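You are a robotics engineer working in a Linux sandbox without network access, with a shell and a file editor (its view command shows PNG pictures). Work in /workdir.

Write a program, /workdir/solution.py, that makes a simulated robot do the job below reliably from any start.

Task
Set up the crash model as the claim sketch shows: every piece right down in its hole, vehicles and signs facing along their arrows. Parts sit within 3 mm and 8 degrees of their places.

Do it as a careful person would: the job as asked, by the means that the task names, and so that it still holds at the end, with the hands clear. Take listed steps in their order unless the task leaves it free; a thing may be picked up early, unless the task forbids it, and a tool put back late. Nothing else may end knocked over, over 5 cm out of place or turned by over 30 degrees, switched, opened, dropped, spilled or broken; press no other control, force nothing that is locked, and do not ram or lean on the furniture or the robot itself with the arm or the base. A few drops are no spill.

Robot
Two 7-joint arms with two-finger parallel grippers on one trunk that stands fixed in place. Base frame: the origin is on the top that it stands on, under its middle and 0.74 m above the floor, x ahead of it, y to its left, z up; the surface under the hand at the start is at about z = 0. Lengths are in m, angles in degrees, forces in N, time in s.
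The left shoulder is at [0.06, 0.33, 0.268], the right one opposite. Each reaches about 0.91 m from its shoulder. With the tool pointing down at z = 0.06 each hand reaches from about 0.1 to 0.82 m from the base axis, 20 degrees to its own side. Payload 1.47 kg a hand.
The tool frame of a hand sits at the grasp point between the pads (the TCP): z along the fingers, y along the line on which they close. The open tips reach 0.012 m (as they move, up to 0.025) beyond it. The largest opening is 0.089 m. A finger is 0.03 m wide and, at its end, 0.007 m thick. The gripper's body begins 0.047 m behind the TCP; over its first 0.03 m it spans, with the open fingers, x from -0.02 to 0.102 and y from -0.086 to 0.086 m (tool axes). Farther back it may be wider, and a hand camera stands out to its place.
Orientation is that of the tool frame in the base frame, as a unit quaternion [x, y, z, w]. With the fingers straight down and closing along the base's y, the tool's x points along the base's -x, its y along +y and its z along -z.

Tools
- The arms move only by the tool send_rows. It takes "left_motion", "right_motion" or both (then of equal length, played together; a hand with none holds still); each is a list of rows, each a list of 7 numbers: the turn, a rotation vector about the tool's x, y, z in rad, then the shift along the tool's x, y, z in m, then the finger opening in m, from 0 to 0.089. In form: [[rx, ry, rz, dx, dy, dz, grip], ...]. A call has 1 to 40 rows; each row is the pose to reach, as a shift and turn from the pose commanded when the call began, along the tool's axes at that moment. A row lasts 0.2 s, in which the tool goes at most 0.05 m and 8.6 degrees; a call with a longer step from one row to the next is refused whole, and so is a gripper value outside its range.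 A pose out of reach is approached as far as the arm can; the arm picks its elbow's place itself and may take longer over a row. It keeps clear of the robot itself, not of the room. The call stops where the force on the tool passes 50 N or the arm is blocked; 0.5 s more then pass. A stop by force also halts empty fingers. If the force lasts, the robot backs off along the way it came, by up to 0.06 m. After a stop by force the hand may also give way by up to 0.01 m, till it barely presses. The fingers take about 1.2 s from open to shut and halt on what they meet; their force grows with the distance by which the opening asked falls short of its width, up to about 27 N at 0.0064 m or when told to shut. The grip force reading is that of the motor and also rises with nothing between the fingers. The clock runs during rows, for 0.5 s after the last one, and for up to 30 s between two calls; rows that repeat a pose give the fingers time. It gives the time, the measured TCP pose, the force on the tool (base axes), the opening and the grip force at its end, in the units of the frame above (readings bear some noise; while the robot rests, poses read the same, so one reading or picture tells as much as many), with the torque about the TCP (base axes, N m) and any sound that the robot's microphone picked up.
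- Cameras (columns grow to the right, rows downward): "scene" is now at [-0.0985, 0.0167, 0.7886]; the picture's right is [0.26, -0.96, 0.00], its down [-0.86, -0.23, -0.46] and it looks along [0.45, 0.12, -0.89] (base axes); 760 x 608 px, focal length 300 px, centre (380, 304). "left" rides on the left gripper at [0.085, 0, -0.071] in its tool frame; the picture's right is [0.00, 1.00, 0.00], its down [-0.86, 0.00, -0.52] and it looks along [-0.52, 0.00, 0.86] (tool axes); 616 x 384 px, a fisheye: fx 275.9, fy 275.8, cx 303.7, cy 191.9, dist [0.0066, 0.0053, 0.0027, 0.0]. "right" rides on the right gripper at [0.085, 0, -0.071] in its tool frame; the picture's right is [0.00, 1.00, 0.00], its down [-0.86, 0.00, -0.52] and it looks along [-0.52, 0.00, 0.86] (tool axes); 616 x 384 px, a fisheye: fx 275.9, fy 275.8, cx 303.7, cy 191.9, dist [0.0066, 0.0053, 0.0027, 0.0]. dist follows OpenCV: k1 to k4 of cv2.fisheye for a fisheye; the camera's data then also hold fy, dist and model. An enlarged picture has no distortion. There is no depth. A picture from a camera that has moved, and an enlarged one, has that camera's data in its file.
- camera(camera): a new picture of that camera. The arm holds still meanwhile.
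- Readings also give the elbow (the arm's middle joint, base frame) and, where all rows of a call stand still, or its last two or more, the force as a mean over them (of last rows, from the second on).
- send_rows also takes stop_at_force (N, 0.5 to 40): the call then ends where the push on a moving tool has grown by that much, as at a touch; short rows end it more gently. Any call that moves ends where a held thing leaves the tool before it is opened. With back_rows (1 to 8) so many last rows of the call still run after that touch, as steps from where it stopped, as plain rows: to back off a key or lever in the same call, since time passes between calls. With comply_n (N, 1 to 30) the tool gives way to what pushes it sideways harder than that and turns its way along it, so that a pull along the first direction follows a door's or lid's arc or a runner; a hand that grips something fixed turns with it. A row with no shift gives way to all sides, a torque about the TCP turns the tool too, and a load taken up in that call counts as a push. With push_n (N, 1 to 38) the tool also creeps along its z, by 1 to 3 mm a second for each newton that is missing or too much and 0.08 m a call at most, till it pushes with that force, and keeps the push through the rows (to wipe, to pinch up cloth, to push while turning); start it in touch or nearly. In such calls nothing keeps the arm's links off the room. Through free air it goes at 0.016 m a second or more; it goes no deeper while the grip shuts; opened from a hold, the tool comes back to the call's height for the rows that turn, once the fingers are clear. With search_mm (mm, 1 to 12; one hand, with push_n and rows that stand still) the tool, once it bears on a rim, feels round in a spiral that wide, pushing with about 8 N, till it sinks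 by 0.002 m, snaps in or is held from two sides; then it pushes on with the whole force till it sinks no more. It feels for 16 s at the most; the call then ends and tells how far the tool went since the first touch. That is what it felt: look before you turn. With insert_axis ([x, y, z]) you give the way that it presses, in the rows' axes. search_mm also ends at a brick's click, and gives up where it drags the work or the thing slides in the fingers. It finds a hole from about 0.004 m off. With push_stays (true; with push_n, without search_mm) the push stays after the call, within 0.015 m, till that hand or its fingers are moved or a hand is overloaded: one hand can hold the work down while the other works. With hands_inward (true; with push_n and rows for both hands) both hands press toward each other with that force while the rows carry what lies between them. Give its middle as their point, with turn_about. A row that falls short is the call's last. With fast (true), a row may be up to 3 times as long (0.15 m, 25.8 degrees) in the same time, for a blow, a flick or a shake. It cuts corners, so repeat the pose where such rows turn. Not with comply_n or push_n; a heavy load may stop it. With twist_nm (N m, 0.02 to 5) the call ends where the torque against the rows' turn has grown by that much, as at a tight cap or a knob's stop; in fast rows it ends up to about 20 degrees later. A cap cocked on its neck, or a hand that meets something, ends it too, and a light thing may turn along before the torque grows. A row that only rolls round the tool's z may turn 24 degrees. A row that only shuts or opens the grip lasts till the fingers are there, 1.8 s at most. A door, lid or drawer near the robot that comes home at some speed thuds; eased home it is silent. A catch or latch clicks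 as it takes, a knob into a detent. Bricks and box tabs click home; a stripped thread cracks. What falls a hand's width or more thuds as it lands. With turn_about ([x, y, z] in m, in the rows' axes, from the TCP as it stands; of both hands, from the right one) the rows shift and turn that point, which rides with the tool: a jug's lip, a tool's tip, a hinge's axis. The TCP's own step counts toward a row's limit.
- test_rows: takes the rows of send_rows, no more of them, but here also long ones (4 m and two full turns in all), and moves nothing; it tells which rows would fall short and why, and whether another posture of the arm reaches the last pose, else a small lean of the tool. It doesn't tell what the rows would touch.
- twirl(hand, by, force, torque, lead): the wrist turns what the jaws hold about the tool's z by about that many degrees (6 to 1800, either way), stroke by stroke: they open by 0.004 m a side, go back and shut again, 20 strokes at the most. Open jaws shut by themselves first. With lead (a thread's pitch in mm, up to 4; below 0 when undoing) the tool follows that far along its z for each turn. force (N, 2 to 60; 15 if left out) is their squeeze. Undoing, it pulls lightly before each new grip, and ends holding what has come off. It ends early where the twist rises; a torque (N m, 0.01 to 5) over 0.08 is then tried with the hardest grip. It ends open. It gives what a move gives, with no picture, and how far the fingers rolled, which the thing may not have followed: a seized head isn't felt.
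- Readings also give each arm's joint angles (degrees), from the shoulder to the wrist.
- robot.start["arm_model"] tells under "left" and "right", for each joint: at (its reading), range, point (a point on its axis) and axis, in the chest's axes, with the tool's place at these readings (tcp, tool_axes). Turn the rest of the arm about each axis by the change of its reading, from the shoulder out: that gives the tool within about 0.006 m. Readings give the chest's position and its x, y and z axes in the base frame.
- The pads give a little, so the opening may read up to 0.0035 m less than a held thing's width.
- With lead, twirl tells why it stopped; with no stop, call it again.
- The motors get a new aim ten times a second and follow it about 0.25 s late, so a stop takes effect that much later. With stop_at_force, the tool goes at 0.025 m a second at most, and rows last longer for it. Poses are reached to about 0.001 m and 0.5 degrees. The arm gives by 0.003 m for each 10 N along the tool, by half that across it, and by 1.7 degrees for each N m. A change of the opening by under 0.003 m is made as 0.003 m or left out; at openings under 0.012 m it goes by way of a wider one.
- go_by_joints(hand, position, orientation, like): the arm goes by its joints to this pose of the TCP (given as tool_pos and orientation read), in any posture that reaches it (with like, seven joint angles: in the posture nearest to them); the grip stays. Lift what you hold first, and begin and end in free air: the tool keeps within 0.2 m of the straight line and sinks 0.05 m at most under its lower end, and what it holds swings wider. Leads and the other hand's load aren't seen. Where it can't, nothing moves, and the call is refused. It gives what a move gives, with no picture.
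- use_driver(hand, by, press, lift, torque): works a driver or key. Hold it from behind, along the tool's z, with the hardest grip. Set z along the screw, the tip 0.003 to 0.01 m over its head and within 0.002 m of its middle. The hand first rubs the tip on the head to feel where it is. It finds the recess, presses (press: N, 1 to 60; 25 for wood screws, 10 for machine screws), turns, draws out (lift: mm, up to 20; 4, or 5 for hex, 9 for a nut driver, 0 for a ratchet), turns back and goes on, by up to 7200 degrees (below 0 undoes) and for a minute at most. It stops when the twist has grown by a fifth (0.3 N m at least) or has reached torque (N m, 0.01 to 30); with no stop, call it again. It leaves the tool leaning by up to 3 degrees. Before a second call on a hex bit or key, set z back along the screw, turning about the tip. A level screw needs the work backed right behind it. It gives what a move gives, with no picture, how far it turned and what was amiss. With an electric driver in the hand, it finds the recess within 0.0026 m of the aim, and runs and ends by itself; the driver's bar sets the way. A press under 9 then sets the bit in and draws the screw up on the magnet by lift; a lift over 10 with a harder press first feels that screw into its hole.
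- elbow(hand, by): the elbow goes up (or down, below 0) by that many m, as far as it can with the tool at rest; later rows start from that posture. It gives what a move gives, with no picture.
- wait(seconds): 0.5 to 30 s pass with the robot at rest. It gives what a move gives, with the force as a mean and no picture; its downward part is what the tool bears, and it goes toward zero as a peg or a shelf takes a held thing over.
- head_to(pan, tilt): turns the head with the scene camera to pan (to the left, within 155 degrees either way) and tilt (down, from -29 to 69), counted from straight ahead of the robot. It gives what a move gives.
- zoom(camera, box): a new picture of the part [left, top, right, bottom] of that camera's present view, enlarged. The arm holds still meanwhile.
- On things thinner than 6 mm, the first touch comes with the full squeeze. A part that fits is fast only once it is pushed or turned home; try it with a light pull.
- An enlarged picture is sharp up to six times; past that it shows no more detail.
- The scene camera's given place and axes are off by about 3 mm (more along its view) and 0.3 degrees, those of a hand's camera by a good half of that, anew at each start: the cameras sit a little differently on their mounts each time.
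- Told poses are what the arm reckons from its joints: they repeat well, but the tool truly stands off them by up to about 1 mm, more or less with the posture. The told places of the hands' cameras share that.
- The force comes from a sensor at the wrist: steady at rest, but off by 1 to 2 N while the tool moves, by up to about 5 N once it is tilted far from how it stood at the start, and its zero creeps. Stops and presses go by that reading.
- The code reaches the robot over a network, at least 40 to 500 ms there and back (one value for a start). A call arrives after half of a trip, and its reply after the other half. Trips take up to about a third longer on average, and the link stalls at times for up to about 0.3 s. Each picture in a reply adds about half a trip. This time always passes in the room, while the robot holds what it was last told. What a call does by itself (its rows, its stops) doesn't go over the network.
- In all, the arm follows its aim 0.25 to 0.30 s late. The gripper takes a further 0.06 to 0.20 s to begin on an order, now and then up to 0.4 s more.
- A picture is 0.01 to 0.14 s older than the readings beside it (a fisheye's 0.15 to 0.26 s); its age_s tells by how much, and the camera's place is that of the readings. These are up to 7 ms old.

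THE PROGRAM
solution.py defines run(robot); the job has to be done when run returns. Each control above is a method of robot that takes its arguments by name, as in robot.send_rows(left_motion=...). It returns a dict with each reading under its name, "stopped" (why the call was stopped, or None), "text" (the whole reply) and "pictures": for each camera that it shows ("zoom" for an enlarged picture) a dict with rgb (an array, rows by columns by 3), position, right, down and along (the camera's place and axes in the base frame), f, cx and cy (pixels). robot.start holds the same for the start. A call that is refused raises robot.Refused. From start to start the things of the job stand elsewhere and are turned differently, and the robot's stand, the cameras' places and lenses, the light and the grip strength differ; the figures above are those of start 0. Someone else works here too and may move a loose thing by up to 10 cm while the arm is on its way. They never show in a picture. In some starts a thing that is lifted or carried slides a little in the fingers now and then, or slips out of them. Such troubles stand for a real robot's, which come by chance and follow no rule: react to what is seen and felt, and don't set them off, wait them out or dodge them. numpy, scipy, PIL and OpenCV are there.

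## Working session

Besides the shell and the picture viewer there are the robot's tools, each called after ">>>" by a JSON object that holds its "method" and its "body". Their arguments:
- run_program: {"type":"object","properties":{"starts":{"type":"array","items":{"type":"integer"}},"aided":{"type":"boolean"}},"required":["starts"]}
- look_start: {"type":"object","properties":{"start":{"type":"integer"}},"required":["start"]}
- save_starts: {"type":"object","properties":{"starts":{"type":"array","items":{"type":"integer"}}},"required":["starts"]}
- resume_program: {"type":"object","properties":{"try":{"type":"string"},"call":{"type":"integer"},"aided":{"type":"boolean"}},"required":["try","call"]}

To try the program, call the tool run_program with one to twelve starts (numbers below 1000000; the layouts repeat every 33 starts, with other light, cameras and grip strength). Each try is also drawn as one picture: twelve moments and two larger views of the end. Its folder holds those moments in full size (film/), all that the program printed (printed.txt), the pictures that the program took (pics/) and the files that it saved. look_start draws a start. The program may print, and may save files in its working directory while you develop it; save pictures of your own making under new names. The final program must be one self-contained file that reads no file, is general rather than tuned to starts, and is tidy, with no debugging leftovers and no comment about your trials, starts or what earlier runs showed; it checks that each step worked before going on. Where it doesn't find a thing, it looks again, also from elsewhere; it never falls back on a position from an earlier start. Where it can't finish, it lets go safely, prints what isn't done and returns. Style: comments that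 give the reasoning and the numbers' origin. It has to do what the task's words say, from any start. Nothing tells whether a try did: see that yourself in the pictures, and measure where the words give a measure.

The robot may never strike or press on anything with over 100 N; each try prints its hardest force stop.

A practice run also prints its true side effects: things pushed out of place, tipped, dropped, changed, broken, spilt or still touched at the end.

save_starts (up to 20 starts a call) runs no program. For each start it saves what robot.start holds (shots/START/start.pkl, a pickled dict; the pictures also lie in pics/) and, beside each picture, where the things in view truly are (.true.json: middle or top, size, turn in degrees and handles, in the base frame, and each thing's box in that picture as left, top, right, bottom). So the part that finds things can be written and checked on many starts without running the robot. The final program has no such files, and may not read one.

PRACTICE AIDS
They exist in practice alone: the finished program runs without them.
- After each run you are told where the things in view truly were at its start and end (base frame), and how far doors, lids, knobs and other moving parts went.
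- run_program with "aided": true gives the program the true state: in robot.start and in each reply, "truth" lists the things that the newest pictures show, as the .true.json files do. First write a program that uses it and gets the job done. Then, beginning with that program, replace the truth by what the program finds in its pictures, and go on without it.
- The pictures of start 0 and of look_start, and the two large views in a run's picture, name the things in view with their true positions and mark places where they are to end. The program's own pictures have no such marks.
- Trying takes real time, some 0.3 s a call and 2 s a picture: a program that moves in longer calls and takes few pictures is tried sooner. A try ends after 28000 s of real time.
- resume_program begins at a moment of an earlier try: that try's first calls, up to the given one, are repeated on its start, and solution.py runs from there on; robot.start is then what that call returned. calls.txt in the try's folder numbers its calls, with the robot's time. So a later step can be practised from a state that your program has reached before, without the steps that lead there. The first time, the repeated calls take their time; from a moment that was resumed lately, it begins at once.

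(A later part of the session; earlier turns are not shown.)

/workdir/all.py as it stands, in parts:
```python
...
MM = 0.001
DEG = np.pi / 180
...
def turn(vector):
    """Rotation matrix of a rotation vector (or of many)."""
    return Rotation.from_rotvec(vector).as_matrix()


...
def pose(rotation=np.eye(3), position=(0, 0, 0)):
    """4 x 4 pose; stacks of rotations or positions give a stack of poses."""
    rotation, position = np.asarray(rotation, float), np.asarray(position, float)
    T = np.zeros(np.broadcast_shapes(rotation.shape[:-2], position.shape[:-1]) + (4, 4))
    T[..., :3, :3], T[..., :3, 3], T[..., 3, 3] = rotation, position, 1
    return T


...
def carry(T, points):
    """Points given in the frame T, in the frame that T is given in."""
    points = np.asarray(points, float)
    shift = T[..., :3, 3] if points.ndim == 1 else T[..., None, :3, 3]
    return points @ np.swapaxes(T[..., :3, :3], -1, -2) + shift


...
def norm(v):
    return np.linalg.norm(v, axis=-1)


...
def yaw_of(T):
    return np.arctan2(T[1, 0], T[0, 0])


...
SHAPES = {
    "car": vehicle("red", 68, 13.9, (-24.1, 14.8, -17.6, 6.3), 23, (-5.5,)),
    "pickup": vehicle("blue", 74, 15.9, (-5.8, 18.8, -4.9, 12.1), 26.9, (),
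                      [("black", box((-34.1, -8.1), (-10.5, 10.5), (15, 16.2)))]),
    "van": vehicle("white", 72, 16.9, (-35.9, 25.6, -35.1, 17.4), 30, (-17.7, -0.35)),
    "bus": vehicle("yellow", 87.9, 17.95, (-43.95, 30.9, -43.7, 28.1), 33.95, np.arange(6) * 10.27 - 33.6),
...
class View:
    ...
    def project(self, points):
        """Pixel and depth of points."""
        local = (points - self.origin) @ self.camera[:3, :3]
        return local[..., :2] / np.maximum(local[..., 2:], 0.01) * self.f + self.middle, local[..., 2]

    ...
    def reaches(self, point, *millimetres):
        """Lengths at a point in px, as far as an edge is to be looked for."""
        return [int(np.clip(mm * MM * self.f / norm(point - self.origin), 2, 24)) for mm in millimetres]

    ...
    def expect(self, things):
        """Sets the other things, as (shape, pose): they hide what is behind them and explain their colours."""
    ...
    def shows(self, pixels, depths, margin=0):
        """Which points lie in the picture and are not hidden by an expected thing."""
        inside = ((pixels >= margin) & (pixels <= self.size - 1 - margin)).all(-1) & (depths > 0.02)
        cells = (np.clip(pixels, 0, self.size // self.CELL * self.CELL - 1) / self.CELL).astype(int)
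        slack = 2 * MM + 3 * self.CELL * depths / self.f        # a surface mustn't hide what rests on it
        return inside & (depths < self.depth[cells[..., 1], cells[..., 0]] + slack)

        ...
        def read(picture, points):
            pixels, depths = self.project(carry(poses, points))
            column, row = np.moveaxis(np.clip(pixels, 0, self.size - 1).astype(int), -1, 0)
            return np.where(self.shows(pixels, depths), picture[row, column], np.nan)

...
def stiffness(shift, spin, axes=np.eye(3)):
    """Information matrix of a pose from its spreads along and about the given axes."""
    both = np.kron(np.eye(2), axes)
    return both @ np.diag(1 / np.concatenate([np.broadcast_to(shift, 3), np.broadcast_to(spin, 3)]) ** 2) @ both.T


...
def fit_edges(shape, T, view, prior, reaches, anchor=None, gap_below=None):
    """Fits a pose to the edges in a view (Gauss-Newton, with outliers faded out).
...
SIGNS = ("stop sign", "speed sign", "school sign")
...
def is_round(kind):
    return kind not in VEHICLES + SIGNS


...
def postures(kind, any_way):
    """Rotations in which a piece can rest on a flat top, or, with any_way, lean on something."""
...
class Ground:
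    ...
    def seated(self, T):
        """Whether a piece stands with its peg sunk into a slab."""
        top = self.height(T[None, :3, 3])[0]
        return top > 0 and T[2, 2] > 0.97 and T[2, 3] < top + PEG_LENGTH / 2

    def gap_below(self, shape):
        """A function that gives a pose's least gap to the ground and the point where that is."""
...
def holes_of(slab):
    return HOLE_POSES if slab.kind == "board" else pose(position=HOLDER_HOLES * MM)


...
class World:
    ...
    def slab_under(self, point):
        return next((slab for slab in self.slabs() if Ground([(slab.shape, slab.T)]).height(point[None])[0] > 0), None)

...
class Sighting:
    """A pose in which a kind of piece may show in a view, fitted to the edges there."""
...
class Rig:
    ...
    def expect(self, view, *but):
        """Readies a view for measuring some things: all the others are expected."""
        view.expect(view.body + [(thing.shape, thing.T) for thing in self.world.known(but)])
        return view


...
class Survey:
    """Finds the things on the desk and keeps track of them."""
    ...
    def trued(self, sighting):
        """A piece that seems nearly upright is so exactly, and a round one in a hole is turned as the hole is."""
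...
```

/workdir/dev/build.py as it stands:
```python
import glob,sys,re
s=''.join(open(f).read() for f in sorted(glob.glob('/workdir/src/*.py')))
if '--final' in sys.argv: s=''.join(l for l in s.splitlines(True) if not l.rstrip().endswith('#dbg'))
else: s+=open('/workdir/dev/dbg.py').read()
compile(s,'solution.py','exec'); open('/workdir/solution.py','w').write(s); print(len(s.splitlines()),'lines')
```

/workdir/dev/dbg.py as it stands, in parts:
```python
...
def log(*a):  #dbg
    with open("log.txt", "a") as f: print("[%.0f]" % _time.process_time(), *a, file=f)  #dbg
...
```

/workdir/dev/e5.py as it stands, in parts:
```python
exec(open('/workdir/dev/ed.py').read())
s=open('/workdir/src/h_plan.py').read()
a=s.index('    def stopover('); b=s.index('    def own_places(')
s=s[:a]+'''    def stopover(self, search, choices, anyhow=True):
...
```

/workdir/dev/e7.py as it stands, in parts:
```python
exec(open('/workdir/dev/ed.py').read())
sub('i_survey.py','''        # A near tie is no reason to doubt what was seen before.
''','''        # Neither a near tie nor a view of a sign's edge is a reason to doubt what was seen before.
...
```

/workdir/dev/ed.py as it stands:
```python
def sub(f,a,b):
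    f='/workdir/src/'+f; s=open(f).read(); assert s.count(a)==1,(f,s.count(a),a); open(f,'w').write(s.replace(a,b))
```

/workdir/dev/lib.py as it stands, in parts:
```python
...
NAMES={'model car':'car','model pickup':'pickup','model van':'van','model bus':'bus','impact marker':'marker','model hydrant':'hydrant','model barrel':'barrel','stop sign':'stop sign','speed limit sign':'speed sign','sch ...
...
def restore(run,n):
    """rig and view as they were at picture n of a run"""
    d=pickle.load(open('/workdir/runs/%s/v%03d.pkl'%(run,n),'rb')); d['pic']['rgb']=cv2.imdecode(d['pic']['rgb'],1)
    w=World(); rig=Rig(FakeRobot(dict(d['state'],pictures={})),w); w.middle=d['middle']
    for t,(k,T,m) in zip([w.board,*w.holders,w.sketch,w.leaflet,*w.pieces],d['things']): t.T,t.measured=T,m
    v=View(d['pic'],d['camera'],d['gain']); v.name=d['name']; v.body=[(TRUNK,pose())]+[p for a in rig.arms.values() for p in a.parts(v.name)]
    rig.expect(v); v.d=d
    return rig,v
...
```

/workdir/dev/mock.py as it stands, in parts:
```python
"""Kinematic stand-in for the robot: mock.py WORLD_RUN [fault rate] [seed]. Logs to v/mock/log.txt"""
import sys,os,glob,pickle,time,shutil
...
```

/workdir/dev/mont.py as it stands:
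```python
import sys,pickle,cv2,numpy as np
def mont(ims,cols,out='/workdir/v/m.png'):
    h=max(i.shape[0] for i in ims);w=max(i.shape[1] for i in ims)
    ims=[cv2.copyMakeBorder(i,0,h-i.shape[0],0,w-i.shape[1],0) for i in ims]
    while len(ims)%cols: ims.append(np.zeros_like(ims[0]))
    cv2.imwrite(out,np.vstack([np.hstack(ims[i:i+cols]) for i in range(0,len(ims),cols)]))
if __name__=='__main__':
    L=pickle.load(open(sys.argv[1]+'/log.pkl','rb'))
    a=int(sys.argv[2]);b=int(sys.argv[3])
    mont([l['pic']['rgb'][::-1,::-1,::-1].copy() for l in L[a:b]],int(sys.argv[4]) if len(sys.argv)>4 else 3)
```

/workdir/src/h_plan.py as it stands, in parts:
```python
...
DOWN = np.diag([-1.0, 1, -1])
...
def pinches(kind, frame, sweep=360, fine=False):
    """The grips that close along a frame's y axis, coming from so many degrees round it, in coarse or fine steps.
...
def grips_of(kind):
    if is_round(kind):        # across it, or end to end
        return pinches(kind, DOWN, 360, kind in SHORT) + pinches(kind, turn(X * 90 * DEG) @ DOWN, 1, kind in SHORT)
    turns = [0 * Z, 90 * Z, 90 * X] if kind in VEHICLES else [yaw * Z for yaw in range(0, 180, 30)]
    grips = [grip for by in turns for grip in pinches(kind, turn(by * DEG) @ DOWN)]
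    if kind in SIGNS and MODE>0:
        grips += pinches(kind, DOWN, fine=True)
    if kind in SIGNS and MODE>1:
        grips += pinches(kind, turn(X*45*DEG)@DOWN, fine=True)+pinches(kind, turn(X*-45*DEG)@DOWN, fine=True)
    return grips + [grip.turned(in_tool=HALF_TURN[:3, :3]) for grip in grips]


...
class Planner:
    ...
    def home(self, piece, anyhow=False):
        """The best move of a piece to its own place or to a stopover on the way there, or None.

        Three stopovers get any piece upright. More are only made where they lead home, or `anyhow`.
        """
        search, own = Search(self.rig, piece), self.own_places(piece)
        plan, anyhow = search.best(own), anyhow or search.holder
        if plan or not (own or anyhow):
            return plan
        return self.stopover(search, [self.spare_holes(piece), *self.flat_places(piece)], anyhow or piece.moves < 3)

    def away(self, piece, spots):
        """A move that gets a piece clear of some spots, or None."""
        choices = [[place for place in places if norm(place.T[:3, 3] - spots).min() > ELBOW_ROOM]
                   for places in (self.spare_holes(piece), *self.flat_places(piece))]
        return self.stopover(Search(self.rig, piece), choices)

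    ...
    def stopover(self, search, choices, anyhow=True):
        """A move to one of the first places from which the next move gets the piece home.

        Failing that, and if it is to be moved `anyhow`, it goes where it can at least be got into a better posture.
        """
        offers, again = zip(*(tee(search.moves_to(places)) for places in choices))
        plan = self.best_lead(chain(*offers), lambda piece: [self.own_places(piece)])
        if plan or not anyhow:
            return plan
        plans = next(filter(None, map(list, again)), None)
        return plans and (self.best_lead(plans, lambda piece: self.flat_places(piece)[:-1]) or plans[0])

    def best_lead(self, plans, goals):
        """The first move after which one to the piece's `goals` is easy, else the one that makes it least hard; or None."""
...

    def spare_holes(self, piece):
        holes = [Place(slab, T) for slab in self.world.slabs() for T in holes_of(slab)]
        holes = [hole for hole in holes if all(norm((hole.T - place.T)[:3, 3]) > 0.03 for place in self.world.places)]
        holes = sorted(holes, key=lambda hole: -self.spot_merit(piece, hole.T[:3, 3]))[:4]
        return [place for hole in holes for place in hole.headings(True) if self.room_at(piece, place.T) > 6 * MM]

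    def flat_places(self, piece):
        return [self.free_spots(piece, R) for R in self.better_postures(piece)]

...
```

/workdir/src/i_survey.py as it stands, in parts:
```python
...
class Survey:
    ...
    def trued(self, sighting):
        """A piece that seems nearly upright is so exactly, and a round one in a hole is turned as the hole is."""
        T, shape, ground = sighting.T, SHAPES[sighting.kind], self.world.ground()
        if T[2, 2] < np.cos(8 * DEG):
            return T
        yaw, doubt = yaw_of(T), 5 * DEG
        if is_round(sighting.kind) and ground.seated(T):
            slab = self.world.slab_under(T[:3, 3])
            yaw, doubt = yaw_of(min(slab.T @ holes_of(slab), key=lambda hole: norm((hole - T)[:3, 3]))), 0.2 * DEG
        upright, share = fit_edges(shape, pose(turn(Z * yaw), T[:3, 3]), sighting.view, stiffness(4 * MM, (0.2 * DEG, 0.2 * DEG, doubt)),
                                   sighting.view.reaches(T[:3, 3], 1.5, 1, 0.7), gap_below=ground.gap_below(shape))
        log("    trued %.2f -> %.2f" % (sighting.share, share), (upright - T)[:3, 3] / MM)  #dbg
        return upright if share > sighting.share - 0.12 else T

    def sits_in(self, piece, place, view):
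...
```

```bash
cd /workdir; python - <<'E'
exec(open('dev/ed.py').read())
sub('h_plan.py','''    if kind in SIGNS and MODE>0:
        grips += pinches(kind, DOWN, fine=True)
    if kind in SIGNS and MODE>1:
        grips += pinches(kind, turn(X*45*DEG)@DOWN, fine=True)+pinches(kind, turn(X*-45*DEG)@DOWN, fine=True)
''','''    if kind in SIGNS:        # the pole of one that lies flat is only 6 mm above the desk
        grips += pinches(kind, DOWN, fine=True)
''')
sub('h_plan.py','''        return plans and (self.best_lead(plans, lambda piece: self.flat_places(piece)[:-1]) or plans[0])
''','''        return plans and (self.best_lead(plans, lambda piece: self.resting_places(piece)[:-1]) or plans[0])
''')
sub('h_plan.py','''        return self.stopover(search, [self.spare_holes(piece), *self.flat_places(piece)], anyhow or piece.moves < 3)
''','''        return self.stopover(search, self.resting_places(piece), anyhow or piece.moves < 3)
''')
sub('h_plan.py','''                   for places in (self.spare_holes(piece), *self.flat_places(piece))]
''','''                   for places in self.resting_places(piece)]
''')
sub('h_plan.py','''    def spare_holes(self, piece):
''','''    def resting_places(self, piece):
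        """Groups of places to leave a piece in for a while, the best posture first and its present one last."""
        return [self.spare_holes(piece), *self.flat_places(piece)]

    def spare_holes(self, piece):
''')
sub('i_survey.py','''        """A piece that seems nearly upright is so exactly, and a round one in a hole is turned as the hole is."""
        T, shape, ground = sighting.T, SHAPES[sighting.kind], self.world.ground()
        if T[2, 2] < np.cos(8 * DEG):
            return T
        yaw, doubt = yaw_of(T), 5 * DEG
        if is_round(sighting.kind) and ground.seated(T):
            slab = self.world.slab_under(T[:3, 3])
            yaw, doubt = yaw_of(min(slab.T @ holes_of(slab), key=lambda hole: norm((hole - T)[:3, 3]))), 0.2 * DEG
        upright, share = fit_edges(shape, pose(turn(Z * yaw), T[:3, 3]), sighting.view, stiffness(4 * MM, (0.2 * DEG, 0.2 * DEG, doubt)),
                                   sighting.view.reaches(T[:3, 3], 1.5, 1, 0.7), gap_below=ground.gap_below(shape))
        log("    trued %.2f -> %.2f" % (sighting.share, share), (upright - T)[:3, 3] / MM)  #dbg
        return upright if share > sighting.share - 0.12 else T
''','''        """A piece that seems nearly upright, or a sign nearly at rest, is so exactly.

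        A round one in a hole is turned as the hole is.
        """
        T, view, shape, ground = sighting.T, sighting.view, SHAPES[sighting.kind], self.world.ground()
        up = max(postures(sighting.kind, False)[:, 2], key=T[2, :3].dot) if sighting.kind in SIGNS else Z
        if up @ T[2, :3] < np.cos(8 * DEG):
            return T
        R, doubt = turn(np.cross(T[:3, :3] @ up, Z)) @ T[:3, :3], 5 * DEG
        if is_round(sighting.kind) and ground.seated(T):
            slab = self.world.slab_under(T[:3, 3])
            hole = min(slab.T @ holes_of(slab), key=lambda hole: norm((hole - T)[:3, 3]))
            R, doubt = turn(Z * yaw_of(hole)), 0.2 * DEG
        exact, share = fit_edges(shape, pose(R, T[:3, 3]), view, stiffness(4 * MM, (0.2 * DEG, 0.2 * DEG, doubt)),
                                 view.reaches(T[:3, 3], 1.5, 1, 0.7), gap_below=ground.gap_below(shape))
        log("    trued %.2f -> %.2f" % (sighting.share, share), (exact - T)[:3, 3] / MM)  #dbg
        return exact if share > sighting.share - 0.12 else T
''')
E
cat dev/dbg.py | head -70; sed -n '/def restore/,/^def /p' dev/lib.py; ls runs/023_start12 | head -20
```

```text
import pickle as _pickle, time as _time  #dbg
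np.set_printoptions(precision=2, suppress=True, linewidth=170)  #dbg
_N = [0]  #dbg
def log(*a):  #dbg
    with open("log.txt", "a") as f: print("[%.0f]" % _time.process_time(), *a, file=f)  #dbg
def keep(rig, view, picture):  #dbg
    _N[0] += 1  #dbg
    w = rig.world  #dbg
    things = [(t.kind, t.T, t.measured) for t in [w.board, *w.holders, w.sketch, w.leaflet, *w.pieces]]  #dbg
    st = {k: v for k, v in rig.state.items() if k not in ("pictures", "text", "arm_model")}  #dbg
    pic = dict(picture, rgb=cv2.imencode(".png", picture["rgb"])[1])  #dbg
    held = {h: (a.load.kind if a.load else None, a.held) for h, a in rig.arms.items()}  #dbg
    _pickle.dump(dict(pic=pic, camera=view.camera, name=view.name, gain=rig.gains[view.name], things=things, middle=w.middle, state=st, held=held), open("v%03d.pkl" % _N[0], "wb"))  #dbg
    log("  picture", _N[0], view.name, "t=%.0f" % rig.state["time_s"])  #dbg
_NAMES={'model car':'car','model pickup':'pickup','model van':'van','model bus':'bus','impact marker':'marker','model hydrant':'hydrant','model barrel':'barrel','stop sign':'stop sign','speed limit sign':'speed sign','school sign':'school sign','model tree':'tree','model street lamp':'lamp'}  #dbg
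def compare(rig, piece):  #dbg
    ts = [t for t in rig.state.get("truth") or [] if _NAMES.get(t["name"]) == piece.kind]  #dbg
    if ts:  #dbg
        t = min(ts, key=lambda t: norm(piece.centre - t["centre"])); m = 90 if is_round(piece.kind) else 360  #dbg
        log("      truth: err", ((piece.centre - t["centre"]) / MM).round(1), "yaw %.0f" % ((yaw_of(piece.T) / DEG + 90 * (piece.kind in SIGNS) - t["yaw"] + m / 2) % m - m / 2), "tilt %.0f/%d" % (np.arccos(min(piece.T[2, 2], 1)) / DEG, t["tilt"]), "z", t["centre"][2])  #dbg
def describe(p):  #dbg
    lean = lambda T: np.degrees(np.arccos(min(1, -T[2, 2]))) * (-1 if T[2, 0] < 0 else 1)  #dbg
    tip = carry(p.grip, Z * fingertip(p.width)) / MM  #dbg
    return '%s up %.2f %s w%.0f tip %s lean %.0f/%.0f cost %.1f -> %s' % (p.piece.kind, p.piece.T[2, 2], p.arm.hand, p.width / MM, tip.round(0), lean(p.piece.T @ p.grip), lean(p.place.T @ p.grip), p.cost, 'ROUGH' if p.rough else 'OWN' if p.place.kind else 'hole' if p.place.slab else 'flat %s' % p.place.T[2, :3].round(1))  #dbg
def restore(run,n):
    """rig and view as they were at picture n of a run"""
    d=pickle.load(open('/workdir/runs/%s/v%03d.pkl'%(run,n),'rb')); d['pic']['rgb']=cv2.imdecode(d['pic']['rgb'],1)
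    w=World(); rig=Rig(FakeRobot(dict(d['state'],pictures={})),w); w.middle=d['middle']
    for t,(k,T,m) in zip([w.board,*w.holders,w.sketch,w.leaflet,*w.pieces],d['things']): t.T,t.measured=T,m
    v=View(d['pic'],d['camera'],d['gain']); v.name=d['name']; v.body=[(TRUNK,pose())]+[p for a in rig.arms.values() for p in a.parts(v.name)]
    rig.expect(v); v.d=d
    return rig,v
def truth(n):
calls.txt
film
film.png
log.txt
pics
printed.txt
solution.py
v001.pkl
v002.pkl
v003.pkl
v004.pkl
v005.pkl
v006.pkl
v007.pkl
v008.pkl
v009.pkl
v010.pkl
v011.pkl
v012.pkl
v013.pkl
```

```bash
cd /workdir; grep -B3 "examined .* sign as .* up -\?0\.[0-3]" runs/02[0-9]*/log.txt runs/019*/log.txt | grep "picture" | sed 's/-\[.*picture / /' | awk '{print $1,$2}' | sed 's#runs/##; s#/log.txt##' | sort -u > v/l.txt; wc -l v/l.txt; cat > dev/t64.py <<'E'
exec(open('/workdir/dev/lib.py').read())
for line in open('v/l.txt'):
    run,n=line.split()
    try: rig,v=restore(run,int(n))
    except Exception as e: print(run,n,e); continue
    w=rig.world; S=Survey(rig)
    for p in w.pieces:
        if p.kind in SIGNS and p.T is not None and p.T[2,2]<0.5 and v.shows(*v.project(p.centre+Z*0.02)):
            rig.expect(v,p); s=Sighting(v,p.kind,w.ground(),p.T)
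            if s.trust<0.5: continue
            T=S.trued(s); ts=[t for t in v.d['state'].get('truth') or [] if NAMES.get(t['name'])==p.kind]
            if not ts: continue
            t=min(ts,key=lambda t:norm(s.centre-t['centre']))
            print(run,n,p.kind,'%.2f'%s.share,'tilt %.1f -> %.1f / %d'%(np.degrees(np.arccos(s.T[2,2])),np.degrees(np.arccos(T[2,2])),t['tilt']),((s.centre-t['centre'])/MM).round(1),((carry(T,p.shape.centre)-t['centre'])/MM).round(1))
E
OMP_NUM_THREADS=1 python dev/t64.py
```

```text
19 v/l.txt
    trued 0.92 -> 0.91 [ 0.004 -0.02   0.196]
020_start26 125 school sign 0.92 tilt 93.7 -> 93.9 / 94 [-0.2  0.9  0. ] [-0.1  0.8  0.1]
    trued 0.94 -> 0.94 [-0.014  0.023  0.141]
020_start26 128 school sign 0.94 tilt 93.1 -> 93.9 / 94 [-0.6  0.5  0.5] [-0.6  0.5  0.2]
    trued 0.86 -> 0.86 [0.002 0.043 0.012]
020_start26 129 school sign 0.86 tilt 94.1 -> 94.0 / 94 [ 0.2 -1.1  0.2] [ 0.2 -1.   0.3]
    trued 0.86 -> 0.80 [-0.28  -0.078 -0.489]
020_start26 33 school sign 0.86 tilt 94.3 -> 94.0 / 94 [0.2 0.  0.6] [ 0.  -0.1  0.3]
    trued 0.91 -> 0.83 [-0.032 -0.064  0.476]
023_start12 115 school sign 0.91 tilt 92.0 -> 93.9 / 94 [ 0.  -0.3  1.1] [ 0.  -0.3  0.5]
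    trued 0.92 -> 0.92 [ 0.04   0.119 -0.1  ]
023_start12 118 school sign 0.92 tilt 92.8 -> 93.9 / 94 [-1.1  0.9  0.8] [-1.   1.   0.1]
    trued 0.87 -> 0.85 [-0.06  -0.043  0.413]
023_start12 119 school sign 0.87 tilt 91.9 -> 93.9 / 94 [-0.   0.7  0.6] [-0.1  0.7 -0. ]
    trued 0.89 -> 0.71 [0.049 0.015 0.187]
023_start12 137 school sign 0.89 tilt 93.8 -> 93.8 / 94 [0.5 1.3 0.4] [0.5 1.3 0.4]
    trued 0.86 -> 0.85 [-0.074 -0.028  0.183]
023_start12 152 school sign 0.86 tilt 92.9 -> 93.9 / 94 [-1.4  0.6  0.2] [-1.5  0.6 -0.1]
    trued 0.93 -> 0.89 [-0.052 -0.03   0.358]
023_start12 155 school sign 0.93 tilt 92.4 -> 93.9 / 94 [-2.1  1.5  0.7] [-2.1  1.5  0.2]
    trued 0.89 -> 0.90 [-0.044 -0.03   0.261]
023_start12 175 school sign 0.89 tilt 92.9 -> 93.9 / 94 [-2.2  1.3  0.5] [-2.2  1.3  0.2]
    trued 0.87 -> 0.84 [-0.027 -0.038  0.252]
023_start12 178 school sign 0.87 tilt 92.0 -> 93.9 / 94 [-1.2  0.9  0.9] [-1.2  0.9  0.1]
    trued 0.85 -> 0.83 [ 0.053  0.077 -0.324]
023_start12 179 school sign 0.85 tilt 94.3 -> 94.0 / 94 [1.2 1.7 1. ] [1.2 1.8 0.8]
    trued 0.84 -> 0.69 [0.13  0.041 0.331]
023_start12 34 school sign 0.84 tilt 93.8 -> 93.8 / 94 [1.1 1.1 0.4] [1.1 1.1 0.4]
    trued 0.90 -> 0.90 [-0.046 -0.02  -0.078]
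023_start4 139 stop sign 0.90 tilt 94.2 -> 94.2 / 94 [-0.   0.9  0.5] [-0.1  0.9  0.4]
    trued 0.78 -> 0.78 [-0.054 -0.112 -0.175]
023_start4 140 stop sign 0.78 tilt 94.3 -> 94.2 / 94 [-0.5  2.1  0.7] [-0.6  2.   0.6]
    trued 0.86 -> 0.86 [-0.034 -0.005 -0.035]
023_start4 143 stop sign 0.86 tilt 94.2 -> 94.2 / 94 [ 1.5 -0.   0.5] [ 1.4 -0.   0.5]
    trued 0.93 -> 0.93 [-0.022  0.01  -0.037]
023_start4 144 stop sign 0.93 tilt 94.5 -> 94.3 / 94 [1.5 0.  0.5] [1.5 0.1 0.6]grep: runs/019*/log.txt: No such file or directory
```

```bash
cd /workdir; export OMP_NUM_THREADS=1; python dev/build.py; (python dev/simplan.py 12 2 26 > v/a.txt 2>&1; python dev/simplan.py 10 >> v/a.txt) & timeout 500 python dev/mock.py w_12 0.05 1 | tail -5; wait; cat v/a.txt
```

```text
2686 lines
The model is set up.
truly placed 15 robot s 584 real s 155
peak MB 438.1
w_12 17 moves ok 53s (82) barrel up 1.00 left w15 tip [-3. -2.  8.] lean -35/-35 cost 9.7 -> OWN; (462) tree up -0.82 right w32 tip [-6.  3. 48.] lean 25/-48 cost 12.3 -> flat [-1.  0.  0.];
w_2 16 moves ok 12s
w_26 17 moves ok 44s (108) bus up 0.96 right w24 tip [ 4.  0. 31.] lean -33/-50 cost 7.9 -> hole; (95) barrel up 1.00 right w15 tip [-2. -2. 10.] lean -30/-30 cost 5.8 -> OWN; (238) school sign up -0.07 left w5 tip [-4.  0. 18.] lean -39/55 cost 14.7 -> OWN;
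w_10 16 moves ok 54s
```

>>> {"method": "run_program", "body": {"starts": [7,9,10,11,18,20,29], "aided": true}}

```text
start 7: the program ran to its end; ended at 1158 s after 664 calls; force stops 0; side effects: none; picture: runs/024_start7/film.png
truly, at the start (base frame, m): model pickup middle [0.143, 0.018, 0.018], turned -11.0 degrees; model car middle [0.322, 0.575, 0.016], turned 84.0 degrees; model bus middle [0.175, 0.459, 0.014], turned 102.0 degrees; model van middle [0.156, -0.085, 0.019], turned -172.0 degrees; model barrel middle [0.065, 0.181, 0.016], turned -51.0 degrees; model barrel middle [0.366, -0.412, 0.016], turned 39.0 degrees; model hydrant middle [0.186, 0.235, 0.018], turned -3.0 degrees; impact marker middle [0.315, -0.25, 0.04], turned -90.0 degrees; stop sign middle [0.375, -0.193, 0.046], turned -90.0 degrees; stop sign middle [0.375, 0.327, 0.046], turned -90.0 degrees; speed limit sign middle [0.375, 0.437, 0.046], turned -90.0 degrees; school sign middle [0.414, -0.358, 0.039], turned -174.0 degrees; model street lamp middle [0.435, -0.248, 0.05], turned -90.0 degrees; model tree middle [0.175, -0.265, 0.035], turned -139.0 degrees; model tree middle [0.392, 0.537, 0.035], turned -122.0 degrees; leaflet middle [0.603, 0.346, 0.133], turned -90.0 degrees
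truly, at the end (base frame, m): model pickup middle [0.32, 0.037, 0.029], turned 15.0 degrees; model car middle [0.328, 0.11, 0.027], turned -90.0 degrees; model bus middle [0.438, 0.092, 0.033], turned 180.0 degrees; model van middle [0.372, -0.055, 0.031], turned 90.0 degrees; model barrel middle [0.245, 0.048, 0.027], turned -90.0 degrees; model barrel middle [0.328, 0.18, 0.027], turned 0.0 degrees; model hydrant middle [0.28, 0.136, 0.029], turned -90.0 degrees; impact marker middle [0.382, 0.058, 0.042], turned -180.0 degrees; stop sign middle [0.28, -0.002, 0.048], turned -90.0 degrees; stop sign middle [0.42, 0.136, 0.048], turned 90.0 degrees; speed limit sign middle [0.28, 0.22, 0.048], turned -179.0 degrees; school sign middle [0.42, -0.08, 0.05], turned 1.0 degrees; model street lamp middle [0.42, -0.002, 0.052], turned 0.0 degrees; model tree middle [0.455, 0.18, 0.046], turned -90.0 degrees; model tree middle [0.245, -0.055, 0.046], turned -90.0 degrees; lollipop middle [0.501, -0.76, 0.167], turned 0.0 degrees
The model is set up.

start 9: the program ran to its end; ended at 973 s after 650 calls; force stops 0; side effects: none; picture: runs/024_start9/film.png
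truly, at the start (base frame, m): model pickup middle [0.502, -0.244, 0.018], turned -93.0 degrees; model car middle [0.221, 0.254, 0.017], turned 150.0 degrees; model bus middle [0.172, 0.452, 0.022], turned 65.0 degrees; model van middle [0.178, -0.352, 0.014], turned 112.0 degrees; model barrel middle [0.115, 0.191, 0.016], turned -74.0 degrees; model barrel middle [0.285, -0.434, 0.016], turned -173.0 degrees; model hydrant middle [0.128, -0.033, 0.018], turned -130.0 degrees; impact marker middle [0.315, -0.3, 0.04], turned -90.0 degrees; stop sign middle [0.375, -0.243, 0.046], turned -90.0 degrees; stop sign middle [0.39, 0.27, 0.046], turned -87.0 degrees; speed limit sign middle [0.385, 0.38, 0.046], turned -87.0 degrees; school sign middle [0.418, -0.461, 0.039], turned -164.0 degrees; model street lamp middle [0.435, -0.298, 0.05], turned -90.0 degrees; model tree middle [0.167, -0.171, 0.035], turned 42.0 degrees; model tree middle [0.438, 0.49, 0.035], turned -29.0 degrees; crossroads board middle [0.35, 0.02, 0.01], turned -90.0 degrees
truly, at the end (base frame, m): model pickup middle [0.32, -0.013, 0.029], turned 15.0 degrees; model car middle [0.328, 0.06, 0.027], turned -90.0 degrees; model bus middle [0.438, 0.042, 0.033], turned 180.0 degrees; model van middle [0.372, -0.105, 0.031], turned 90.0 degrees; model barrel middle [0.328, 0.13, 0.027], turned 2.0 degrees; model barrel middle [0.245, -0.002, 0.027], turned -90.0 degrees; model hydrant middle [0.28, 0.086, 0.029], turned -89.0 degrees; impact marker middle [0.382, 0.008, 0.042], turned 179.0 degrees; stop sign middle [0.42, 0.086, 0.048], turned 89.0 degrees; stop sign middle [0.28, -0.052, 0.048], turned -90.0 degrees; speed limit sign middle [0.28, 0.17, 0.048], turned -180.0 degrees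; school sign middle [0.42, -0.13, 0.05], turned -1.0 degrees; model street lamp middle [0.42, -0.052, 0.052], turned -1.0 degrees; model tree middle [0.455, 0.13, 0.046], turned 0.0 degrees; model tree middle [0.245, -0.105, 0.046], turned -91.0 degrees; lollipop middle [0.501, -0.81, 0.167], turned 0.0 degrees
The model is set up.

start 10: the program ran to its end; ended at 1558 s after 828 calls; force stops 0; side effects: none; picture: runs/024_start10/film.png
truly, at the start (base frame, m): model pickup middle [0.482, -0.244, 0.019], turned 173.0 degrees; model car middle [0.484, 0.371, 0.016], turned -89.0 degrees; model bus middle [0.426, 0.559, 0.014], turned -167.0 degrees; model van middle [0.141, -0.005, 0.019], turned -135.0 degrees; model barrel middle [0.131, 0.092, 0.016], turned -90.0 degrees; model barrel middle [0.117, -0.184, 0.016], turned -71.0 degrees; model hydrant middle [0.275, 0.585, 0.018], turned 34.0 degrees; impact marker middle [0.323, -0.193, 0.04], turned -92.0 degrees; stop sign middle [0.385, -0.139, 0.046], turned -92.0 degrees; stop sign middle [0.367, 0.373, 0.046], turned -87.0 degrees; speed limit sign middle [0.361, 0.483, 0.046], turned -87.0 degrees; school sign middle [0.319, -0.355, 0.039], turned -25.0 degrees; model street lamp middle [0.443, -0.196, 0.05], turned -92.0 degrees; model tree middle [0.19, -0.259, 0.035], turned -96.0 degrees; model tree middle [0.486, 0.462, 0.014], turned 111.0 degrees; leaflet middle [0.62, 0.401, 0.133], turned -88.0 degrees
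truly, at the end (base frame, m): model pickup middle [0.32, 0.087, 0.029], turned 15.0 degrees; model car middle [0.328, 0.16, 0.027], turned -90.0 degrees; model bus middle [0.438, 0.142, 0.033], turned 180.0 degrees; model van middle [0.372, -0.005, 0.031], turned 90.0 degrees; model barrel middle [0.245, 0.098, 0.027], turned 90.0 degrees; model barrel middle [0.328, 0.23, 0.027], turned -90.0 degrees; model hydrant middle [0.28, 0.186, 0.029], turned -90.0 degrees; impact marker middle [0.382, 0.108, 0.042], turned 90.0 degrees; stop sign middle [0.42, 0.186, 0.048], turned 90.0 degrees; stop sign middle [0.28, 0.048, 0.048], turned -89.0 degrees; speed limit sign middle [0.28, 0.27, 0.048], turned 180.0 degrees; school sign middle [0.42, -0.03, 0.05], turned 0.0 degrees; model street lamp middle [0.42, 0.048, 0.052], turned 180.0 degrees; model tree middle [0.455, 0.23, 0.046], turned -178.0 degrees; model tree middle [0.245, -0.005, 0.046], turned 90.0 degrees; candy bowl middle [0.5, -0.74, 0.183], turned 0.0 degrees
The model is set up.

start 11: the program ran to its end; ended at 1378 s after 748 calls; force stops 0; side effects: none; picture: runs/024_start11/film.png
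truly, at the start (base frame, m): model pickup middle [0.075, -0.131, 0.018], turned 58.0 degrees; model car middle [0.495, 0.544, 0.016], turned -95.0 degrees; model bus middle [0.188, 0.509, 0.014], turned -87.0 degrees; model van middle [0.144, 0.081, 0.019], turned -125.0 degrees; model barrel middle [0.156, 0.492, 0.016], turned 80.0 degrees; model barrel middle [0.211, -0.149, 0.016], turned 178.0 degrees; model hydrant middle [0.18, 0.178, 0.018], turned -64.0 degrees; impact marker middle [0.362, -0.093, 0.04], turned -91.0 degrees; stop sign middle [0.423, -0.037, 0.046], turned -91.0 degrees; stop sign middle [0.375, 0.477, 0.046], turned -90.0 degrees; speed limit sign middle [0.375, 0.587, 0.046], turned -90.0 degrees; school sign middle [0.352, -0.243, 0.039], turned 69.0 degrees; model street lamp middle [0.482, -0.093, 0.05], turned -91.0 degrees; model tree middle [0.453, -0.218, 0.035], turned 72.0 degrees; model tree middle [0.261, 0.713, 0.035], turned -22.0 degrees; model piece holder middle [0.387, -0.088, 0.009], turned -91.0 degrees
truly, at the end (base frame, m): model pickup middle [0.32, 0.187, 0.029], turned 15.0 degrees; model car middle [0.328, 0.26, 0.027], turned -90.0 degrees; model bus middle [0.438, 0.242, 0.033], turned 180.0 degrees; model van middle [0.372, 0.095, 0.031], turned 90.0 degrees; model barrel middle [0.328, 0.33, 0.027], turned 89.0 degrees; model barrel middle [0.245, 0.198, 0.027], turned 90.0 degrees; model hydrant middle [0.28, 0.286, 0.029], turned -92.0 degrees; impact marker middle [0.382, 0.208, 0.042], turned -90.0 degrees; stop sign middle [0.42, 0.286, 0.048], turned 90.0 degrees; stop sign middle [0.28, 0.148, 0.048], turned -91.0 degrees; speed limit sign middle [0.28, 0.37, 0.048], turned 179.0 degrees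; school sign middle [0.42, 0.07, 0.05], turned 0.0 degrees; model street lamp middle [0.42, 0.148, 0.052], turned 0.0 degrees; model tree middle [0.455, 0.33, 0.046], turned -89.0 degrees; model tree middle [0.245, 0.095, 0.046], turned -179.0 degrees; candy bowl middle [0.5, -0.64, 0.183], turned 0.0 degrees
The model is set up.

start 18: the program ran to its end; ended at 1014 s after 588 calls; force stops 0; side effects: none; picture: runs/024_start18/film.png
truly, at the start (base frame, m): model pickup middle [0.448, -0.075, 0.018], turned 98.0 degrees; model car middle [0.155, 0.512, 0.017], turned 11.0 degrees; model bus middle [0.426, 0.626, 0.014], turned 114.0 degrees; model van middle [0.072, -0.202, 0.019], turned 147.0 degrees; model barrel middle [0.1, 0.597, 0.016], turned 69.0 degrees; model barrel middle [0.105, -0.066, 0.016], turned -25.0 degrees; model hydrant middle [0.442, 0.565, 0.018], turned -109.0 degrees; impact marker middle [0.265, -0.15, 0.04], turned -90.0 degrees; stop sign middle [0.325, -0.093, 0.046], turned -90.0 degrees; stop sign middle [0.325, 0.427, 0.046], turned -90.0 degrees; speed limit sign middle [0.325, 0.537, 0.046], turned -90.0 degrees; school sign middle [0.262, -0.317, 0.039], turned -54.0 degrees; model street lamp middle [0.385, -0.148, 0.05], turned -90.0 degrees; model tree middle [0.178, -0.283, 0.035], turned 172.0 degrees; claim sketch middle [0.586, -0.062, 0.133], turned -89.0 degrees; leaflet middle [0.579, 0.402, 0.133], turned -92.0 degrees
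truly, at the end (base frame, m): model pickup middle [0.27, 0.137, 0.029], turned 15.0 degrees; model car middle [0.278, 0.21, 0.027], turned -90.0 degrees; model bus middle [0.388, 0.192, 0.033], turned -180.0 degrees; model van middle [0.322, 0.045, 0.031], turned 89.0 degrees; model barrel middle [0.195, 0.148, 0.027], turned -90.0 degrees; model barrel middle [0.278, 0.28, 0.027], turned -1.0 degrees; model hydrant middle [0.23, 0.236, 0.029], turned 90.0 degrees; impact marker middle [0.332, 0.158, 0.042], turned -90.0 degrees; stop sign middle [0.23, 0.098, 0.048], turned -89.0 degrees; stop sign middle [0.37, 0.236, 0.048], turned 90.0 degrees; speed limit sign middle [0.23, 0.32, 0.048], turned -180.0 degrees; school sign middle [0.37, 0.02, 0.05], turned 0.0 degrees; model street lamp middle [0.37, 0.098, 0.052], turned 0.0 degrees; model tree middle [0.195, 0.045, 0.046], turned 2.0 degrees; model tree middle [0.405, 0.28, 0.046], turned 177.0 degrees; candy bowl middle [0.45, -0.69, 0.183], turned 0.0 degrees
The model is set up.

start 20: the program ran to its end; ended at 1235 s after 667 calls; force stops 2, the hardest at 50 N; side effects: none; picture: runs/024_start20/film.png
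truly, at the start (base frame, m): model pickup middle [0.235, -0.354, 0.018], turned 165.0 degrees; model car middle [0.16, 0.464, 0.016], turned 28.0 degrees; model bus middle [0.468, 0.496, 0.014], turned 111.0 degrees; model van middle [0.049, -0.139, 0.019], turned 18.0 degrees; model barrel middle [0.137, 0.246, 0.016], turned 112.0 degrees; model barrel middle [0.458, -0.382, 0.009], turned -163.0 degrees; model hydrant middle [0.36, 0.286, 0.018], turned 42.0 degrees; impact marker middle [0.325, -0.251, 0.04], turned -94.0 degrees; stop sign middle [0.388, -0.198, 0.046], turned -94.0 degrees; stop sign middle [0.375, 0.327, 0.046], turned -90.0 degrees; speed limit sign middle [0.375, 0.437, 0.046], turned -90.0 degrees; school sign middle [0.381, -0.387, 0.039], turned -166.0 degrees; model street lamp middle [0.445, -0.256, 0.05], turned -94.0 degrees; model tree middle [0.17, -0.02, 0.035], turned -11.0 degrees; model tree middle [0.335, 0.528, 0.035], turned -89.0 degrees; claim sketch middle [0.613, -0.179, 0.133], turned -93.0 degrees
truly, at the end (base frame, m): model pickup middle [0.32, 0.037, 0.029], turned 15.0 degrees; model car middle [0.327, 0.11, 0.027], turned -90.0 degrees; model bus middle [0.437, 0.093, 0.033], turned -180.0 degrees; model van middle [0.372, -0.055, 0.031], turned 91.0 degrees; model barrel middle [0.327, 0.18, 0.027], turned 0.0 degrees; model barrel middle [0.245, 0.048, 0.027], turned -90.0 degrees; model hydrant middle [0.279, 0.136, 0.029], turned 0.0 degrees; impact marker middle [0.382, 0.058, 0.042], turned -180.0 degrees; stop sign middle [0.42, 0.136, 0.048], turned 90.0 degrees; stop sign middle [0.28, -0.002, 0.048], turned -89.0 degrees; speed limit sign middle [0.279, 0.22, 0.048], turned -180.0 degrees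; school sign middle [0.42, -0.08, 0.05], turned 1.0 degrees; model street lamp middle [0.42, -0.002, 0.052], turned 90.0 degrees; model tree middle [0.454, 0.18, 0.046], turned -87.0 degrees; model tree middle [0.245, -0.055, 0.046], turned -176.0 degrees; lollipop middle [0.501, -0.76, 0.167], turned 0.0 degrees
The model is set up.

start 29: the program ran to its end; ended at 74 s after 38 calls; force stops 0; side effects: none; picture: runs/024_start29/film.png
truly, at the start (base frame, m): model pickup middle [0.34, -0.454, 0.018], turned -32.0 degrees; model car middle [0.151, 0.203, 0.016], turned 71.0 degrees; model bus middle [0.294, 0.504, 0.022], turned 165.0 degrees; model van middle [0.202, -0.248, 0.02], turned 27.0 degrees; model barrel middle [0.188, 0.275, 0.009], turned 79.0 degrees; model barrel middle [0.229, -0.429, 0.016], turned 173.0 degrees; model hydrant middle [0.195, 0.354, 0.018], turned 108.0 degrees; impact marker middle [0.315, -0.3, 0.04], turned -90.0 degrees; stop sign middle [0.375, -0.243, 0.046], turned -90.0 degrees; stop sign middle [0.375, 0.267, 0.046], turned -94.0 degrees; speed limit sign middle [0.382, 0.377, 0.046], turned -94.0 degrees; school sign middle [0.456, -0.441, 0.039], turned 119.0 degrees; model street lamp middle [0.435, -0.298, 0.05], turned -90.0 degrees; model tree middle [0.476, -0.192, 0.035], turned 94.0 degrees; model tree middle [0.53, 0.538, 0.014], turned -26.0 degrees; crossroads board middle [0.35, 0.02, 0.01], turned -90.0 degrees
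truly, at the end (base frame, m): model pickup middle [0.34, -0.454, 0.018], turned -32.0 degrees; model car middle [0.151, 0.203, 0.016], turned 71.0 degrees; model bus middle [0.294, 0.504, 0.022], turned 165.0 degrees; model van middle [0.202, -0.248, 0.02], turned 27.0 degrees; model barrel middle [0.188, 0.275, 0.009], turned 79.0 degrees; model barrel middle [0.229, -0.429, 0.016], turned 173.0 degrees; model hydrant middle [0.195, 0.354, 0.018], turned 108.0 degrees; impact marker middle [0.315, -0.3, 0.04], turned -90.0 degrees; stop sign middle [0.375, -0.243, 0.046], turned -90.0 degrees; stop sign middle [0.375, 0.267, 0.046], turned -94.0 degrees; speed limit sign middle [0.382, 0.377, 0.046], turned -94.0 degrees; school sign middle [0.456, -0.441, 0.039], turned 119.0 degrees; model street lamp middle [0.435, -0.298, 0.05], turned -90.0 degrees; model tree middle [0.476, -0.192, 0.035], turned 94.0 degrees; model tree middle [0.53, 0.538, 0.014], turned -26.0 degrees; lollipop middle [0.501, -0.81, 0.167], turned 0.0 degrees
Stopped: the sketch can't be read
Not in place: car, pickup, van, bus, marker, hydrant, barrel, barrel, stop sign, stop sign, speed sign, school sign, tree, tree, lamp
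```

```bash
cd /workdir; cp solution.py dev/solution_024.py; cat runs/024_start29/log.txt | cut -c1-200
```

```text
[1]   posture off [ 14.  -1. -12.   0.  -2.  -0.   2.] links 100 mm
[1]   posture off [ 43.  -3. -35.  -0.  -7.   1.   7.] links 100 mm
[1]   picture 1 scene t=19
[2] board (array([352.23,  22.35,  21.08]), 'yaw -89.8 share 0.90')
[2] sketch (array([ 532.88, -213.27,    3.58]), 'yaw -86.9 share 0.82')
[2] leaflet (array([521.79, 291.34,   4.64]), 'yaw -92.1 share 0.71')
[3] holder (array([ 343.3, -293.3,   18.2]), 'yaw -89.9 share 0.74')
[3] holder (array([345.42, 329.59,  19.31]), 'yaw -93.4 share 0.77')
[3]   posture off [-11.  -0.  10.   0.   2.   0.  -1.] links 100 mm
[3]   bearings left [-0.91 -0.47  0.7 ] 0.1 deg
[3]   picture 2 left t=27
[4] pads left [ 3.28  0.71 -2.15] shares 0.68 0.93 [350.2   19.86  20.  ]
[4]   posture off [ 13.  -0. -11.  -0.  -2.   0.   2.] links 100 mm
[4]   posture off [-21.   0.  21.  -0.   1.  -0.  -1.] links 100 mm
[4]   bearings right [0.68 0.22 1.08] 0.3 deg
[4]   picture 3 right t=38
[5] pads right [ 0.38  0.2  -1.94] shares 0.74 0.93 [350.13  18.87  20.  ]
[5]   posture off [ 41.  -4. -34.   0.  -7.   0.   6.] links 100 mm
[5]   bearings right [-0.5 -1.1 -1.4] 0.3 deg
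[5]   picture 4 scene t=44
[5] read car (-40, -22, 0) 0 match 0.89 lead 6485
[5] read pickup (33, -30, 15) 1 match 0.93 lead 6304
[5] read van (125, 22, 0) 2 match 0.84 lead 6531
[5] read bus (-22, 88, 0) 3 match 0.86 lead 5539
[5] read marker (12, 32, 0) 1 match 0.80 lead 0
[5] read hydrant (-66, -70, 0) 0 match 0.94 lead 0
[5] read barrel (22, -105, 0) 1 match 0.00 lead 0
[5]   posture off [10. -0. -8.  1. -7. -2.  6.] links 100 mm
[5]   bearings right [-1.2  -0.23 -0.84] 0.2 deg
[5]   picture 5 right t=50
[6] read car (-40, -22, 0) 0 match 0.82 lead 5274
[6] read pickup (33, -30, 15) 1 match 0.88 lead 5195
[6] read van (125, 22, 0) 2 match 0.79 lead 5012
[6] read bus (-22, 88, 0) 3 match 0.82 lead 4011
[6] read marker (12, 32, 0) 0 match 0.80 lead 0
[6] read hydrant (-66, -70, 0) 0 match 0.76 lead 0
[6] read barrel (-110, -22, 0) 0 match 0.69 lead 0
[6] read barrel (22, -105, 0) 3 match 0.00 lead 0
[6]   posture off [ 38.  -3. -31.  -0.  -6.   1.   6.] links 100 mm
[6]   posture off [-21.   3.  30.  -1. -14.   5.   7.] links 100 mm
[6]   picture 6 left t=66
[7] read car (-40, -22, 0) 0 match 0.85 lead 5784
[7] read pickup (33, -30, 15) 1 match 0.88 lead 5223
[7] read van (125, 22, 0) 2 match 0.79 lead 4672
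[7] read bus (-22, 88, 0) 3 match 0.82 lead 4233
[7] read marker (12, 32, 0) 0 match 0.81 lead 0
[7] read hydrant (-66, -70, 0) 0 match 0.85 lead 0
[7] read barrel (22, -105, 0) 0 match 0.00 lead 0
[7]   posture off [ 13.  -1. -11.   0.  -2.  -0.   2.] links 100 mm
[7] END ['car', 'pickup', 'van', 'bus', 'marker', 'hydrant', 'barrel', 'barrel', 'stop sign', 'stop sign', 'speed sign', 'school sign', 'tree', 'tree', 'lamp'] 74.2
```

```bash
cd /workdir; cat dev/sum.sh; for s in 7 9 10 11 18 20; do echo "== $s"; grep -n "SETBACK\|no plan\|STUCK\|no way\|ROUGH\|unwound\|rise\|50 N\|blocked\|END" runs/024_start$s/log.txt | cut -c1-170; done
```

```text
#!/bin/bash
# sum.sh run... : one line per move
for r in "$@"; do echo "== $r"; grep -h "MOVE\|in hand\|sits?\|pushed\|SETBACK\|no way\|no plan\|REVIEW\|END\|unwound\|stopped\|FAULT\|searched" /workdir/runs/$r/log.txt | sed 's/^\[[0-9]*\] *//' | awk '/^MOVE/{s=$0; sub(/tip \[[^]]*\] /,"",s); sub(/^MOVE /,"",s); printf "\n%s:",s; next} /in hand/{printf " %s",$4; next} /pushed/{printf " L%s",$3; next} /sits/{ if ($0 !~ /scene/) {for(i=1;i<=NF;i++) if($i=="share") printf " C%s",$(i+1)}; next} /^no plan/{if ($0!=last) printf " [%s]",$0; last=$0; next} {printf " [%s]",substr($0,1,70)}'; echo; done
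== 7
321:[86]   rise [0. 0. 1.]
322:[86]   unwound [  37.  -22.    4.  151.  -34.   33. -114.] [  37.  -22.    4.  151.  -33.   33. -114.]
367:[90] SETBACK Setback('the hydrant slipped out') 
394:[93] no plan for hydrant
427:[98] no plan for hydrant
462:[102] no plan for hydrant
463:[117] MOVE hydrant up -0.23 right w36 tip [-4.  7. 11.] lean -20/-20 cost 9.4 -> ROUGH t=666
470:[124]   replan hydrant up 0.00 right w36 tip [-4.  7.  9.] lean -20/-20 cost 8.1 -> ROUGH
476:[124]   put hydrant up -0.00 right w35 tip [4. 8. 9.] lean -20/-20 cost 2.1 -> ROUGH
801:[163] END [] 1158.0
== 9
670:[143] SETBACK Setback("the tree won't go in") 
794:[155] END [] 973.2
== 10
393:[107] SETBACK Setback('the barrel is not where it was') 
435:[217]   rise [0. 0. 1.]
436:[217]   rise [0. 0. 1.]
440:[217]   no way
442:[221]   no way
529:[227] SETBACK Setback("the barrel won't go in") 
827:[261] SETBACK Setback("the tree won't go in") 
978:[271] END [] 1557.5
== 11
199:[87] SETBACK Setback('the car has to be seen from another side') 
211:[92] SETBACK Setback('the car is not where it was') 
320:[108] SETBACK Setback('the van slipped out') 
634:[226] SETBACK Setback('the stop sign is not where it was') 
674:[235] SETBACK Setback('the stop sign slipped out') 
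950:[279] END [] 1378.2
== 18
290:[91] SETBACK Setback("the bus won't go in") 
726:[156] END [] 1013.6
== 20
227:[77]   no way
232:[78]   no way
311:[86] SETBACK Setback("it doesn't show how the bus is held") 
467:[242]   stopped: send_rows stopped in row 9 (left hand): the force on the tool passed its limit at 50 N (the readings are from after the stop); the commanded pose is 
471:[242]   stopped: send_rows stopped in row 11 (left hand): the force on the tool passed its limit at 50 N (the readings are from after the stop); the commanded pose is
804:[284] END [] 1234.9
```

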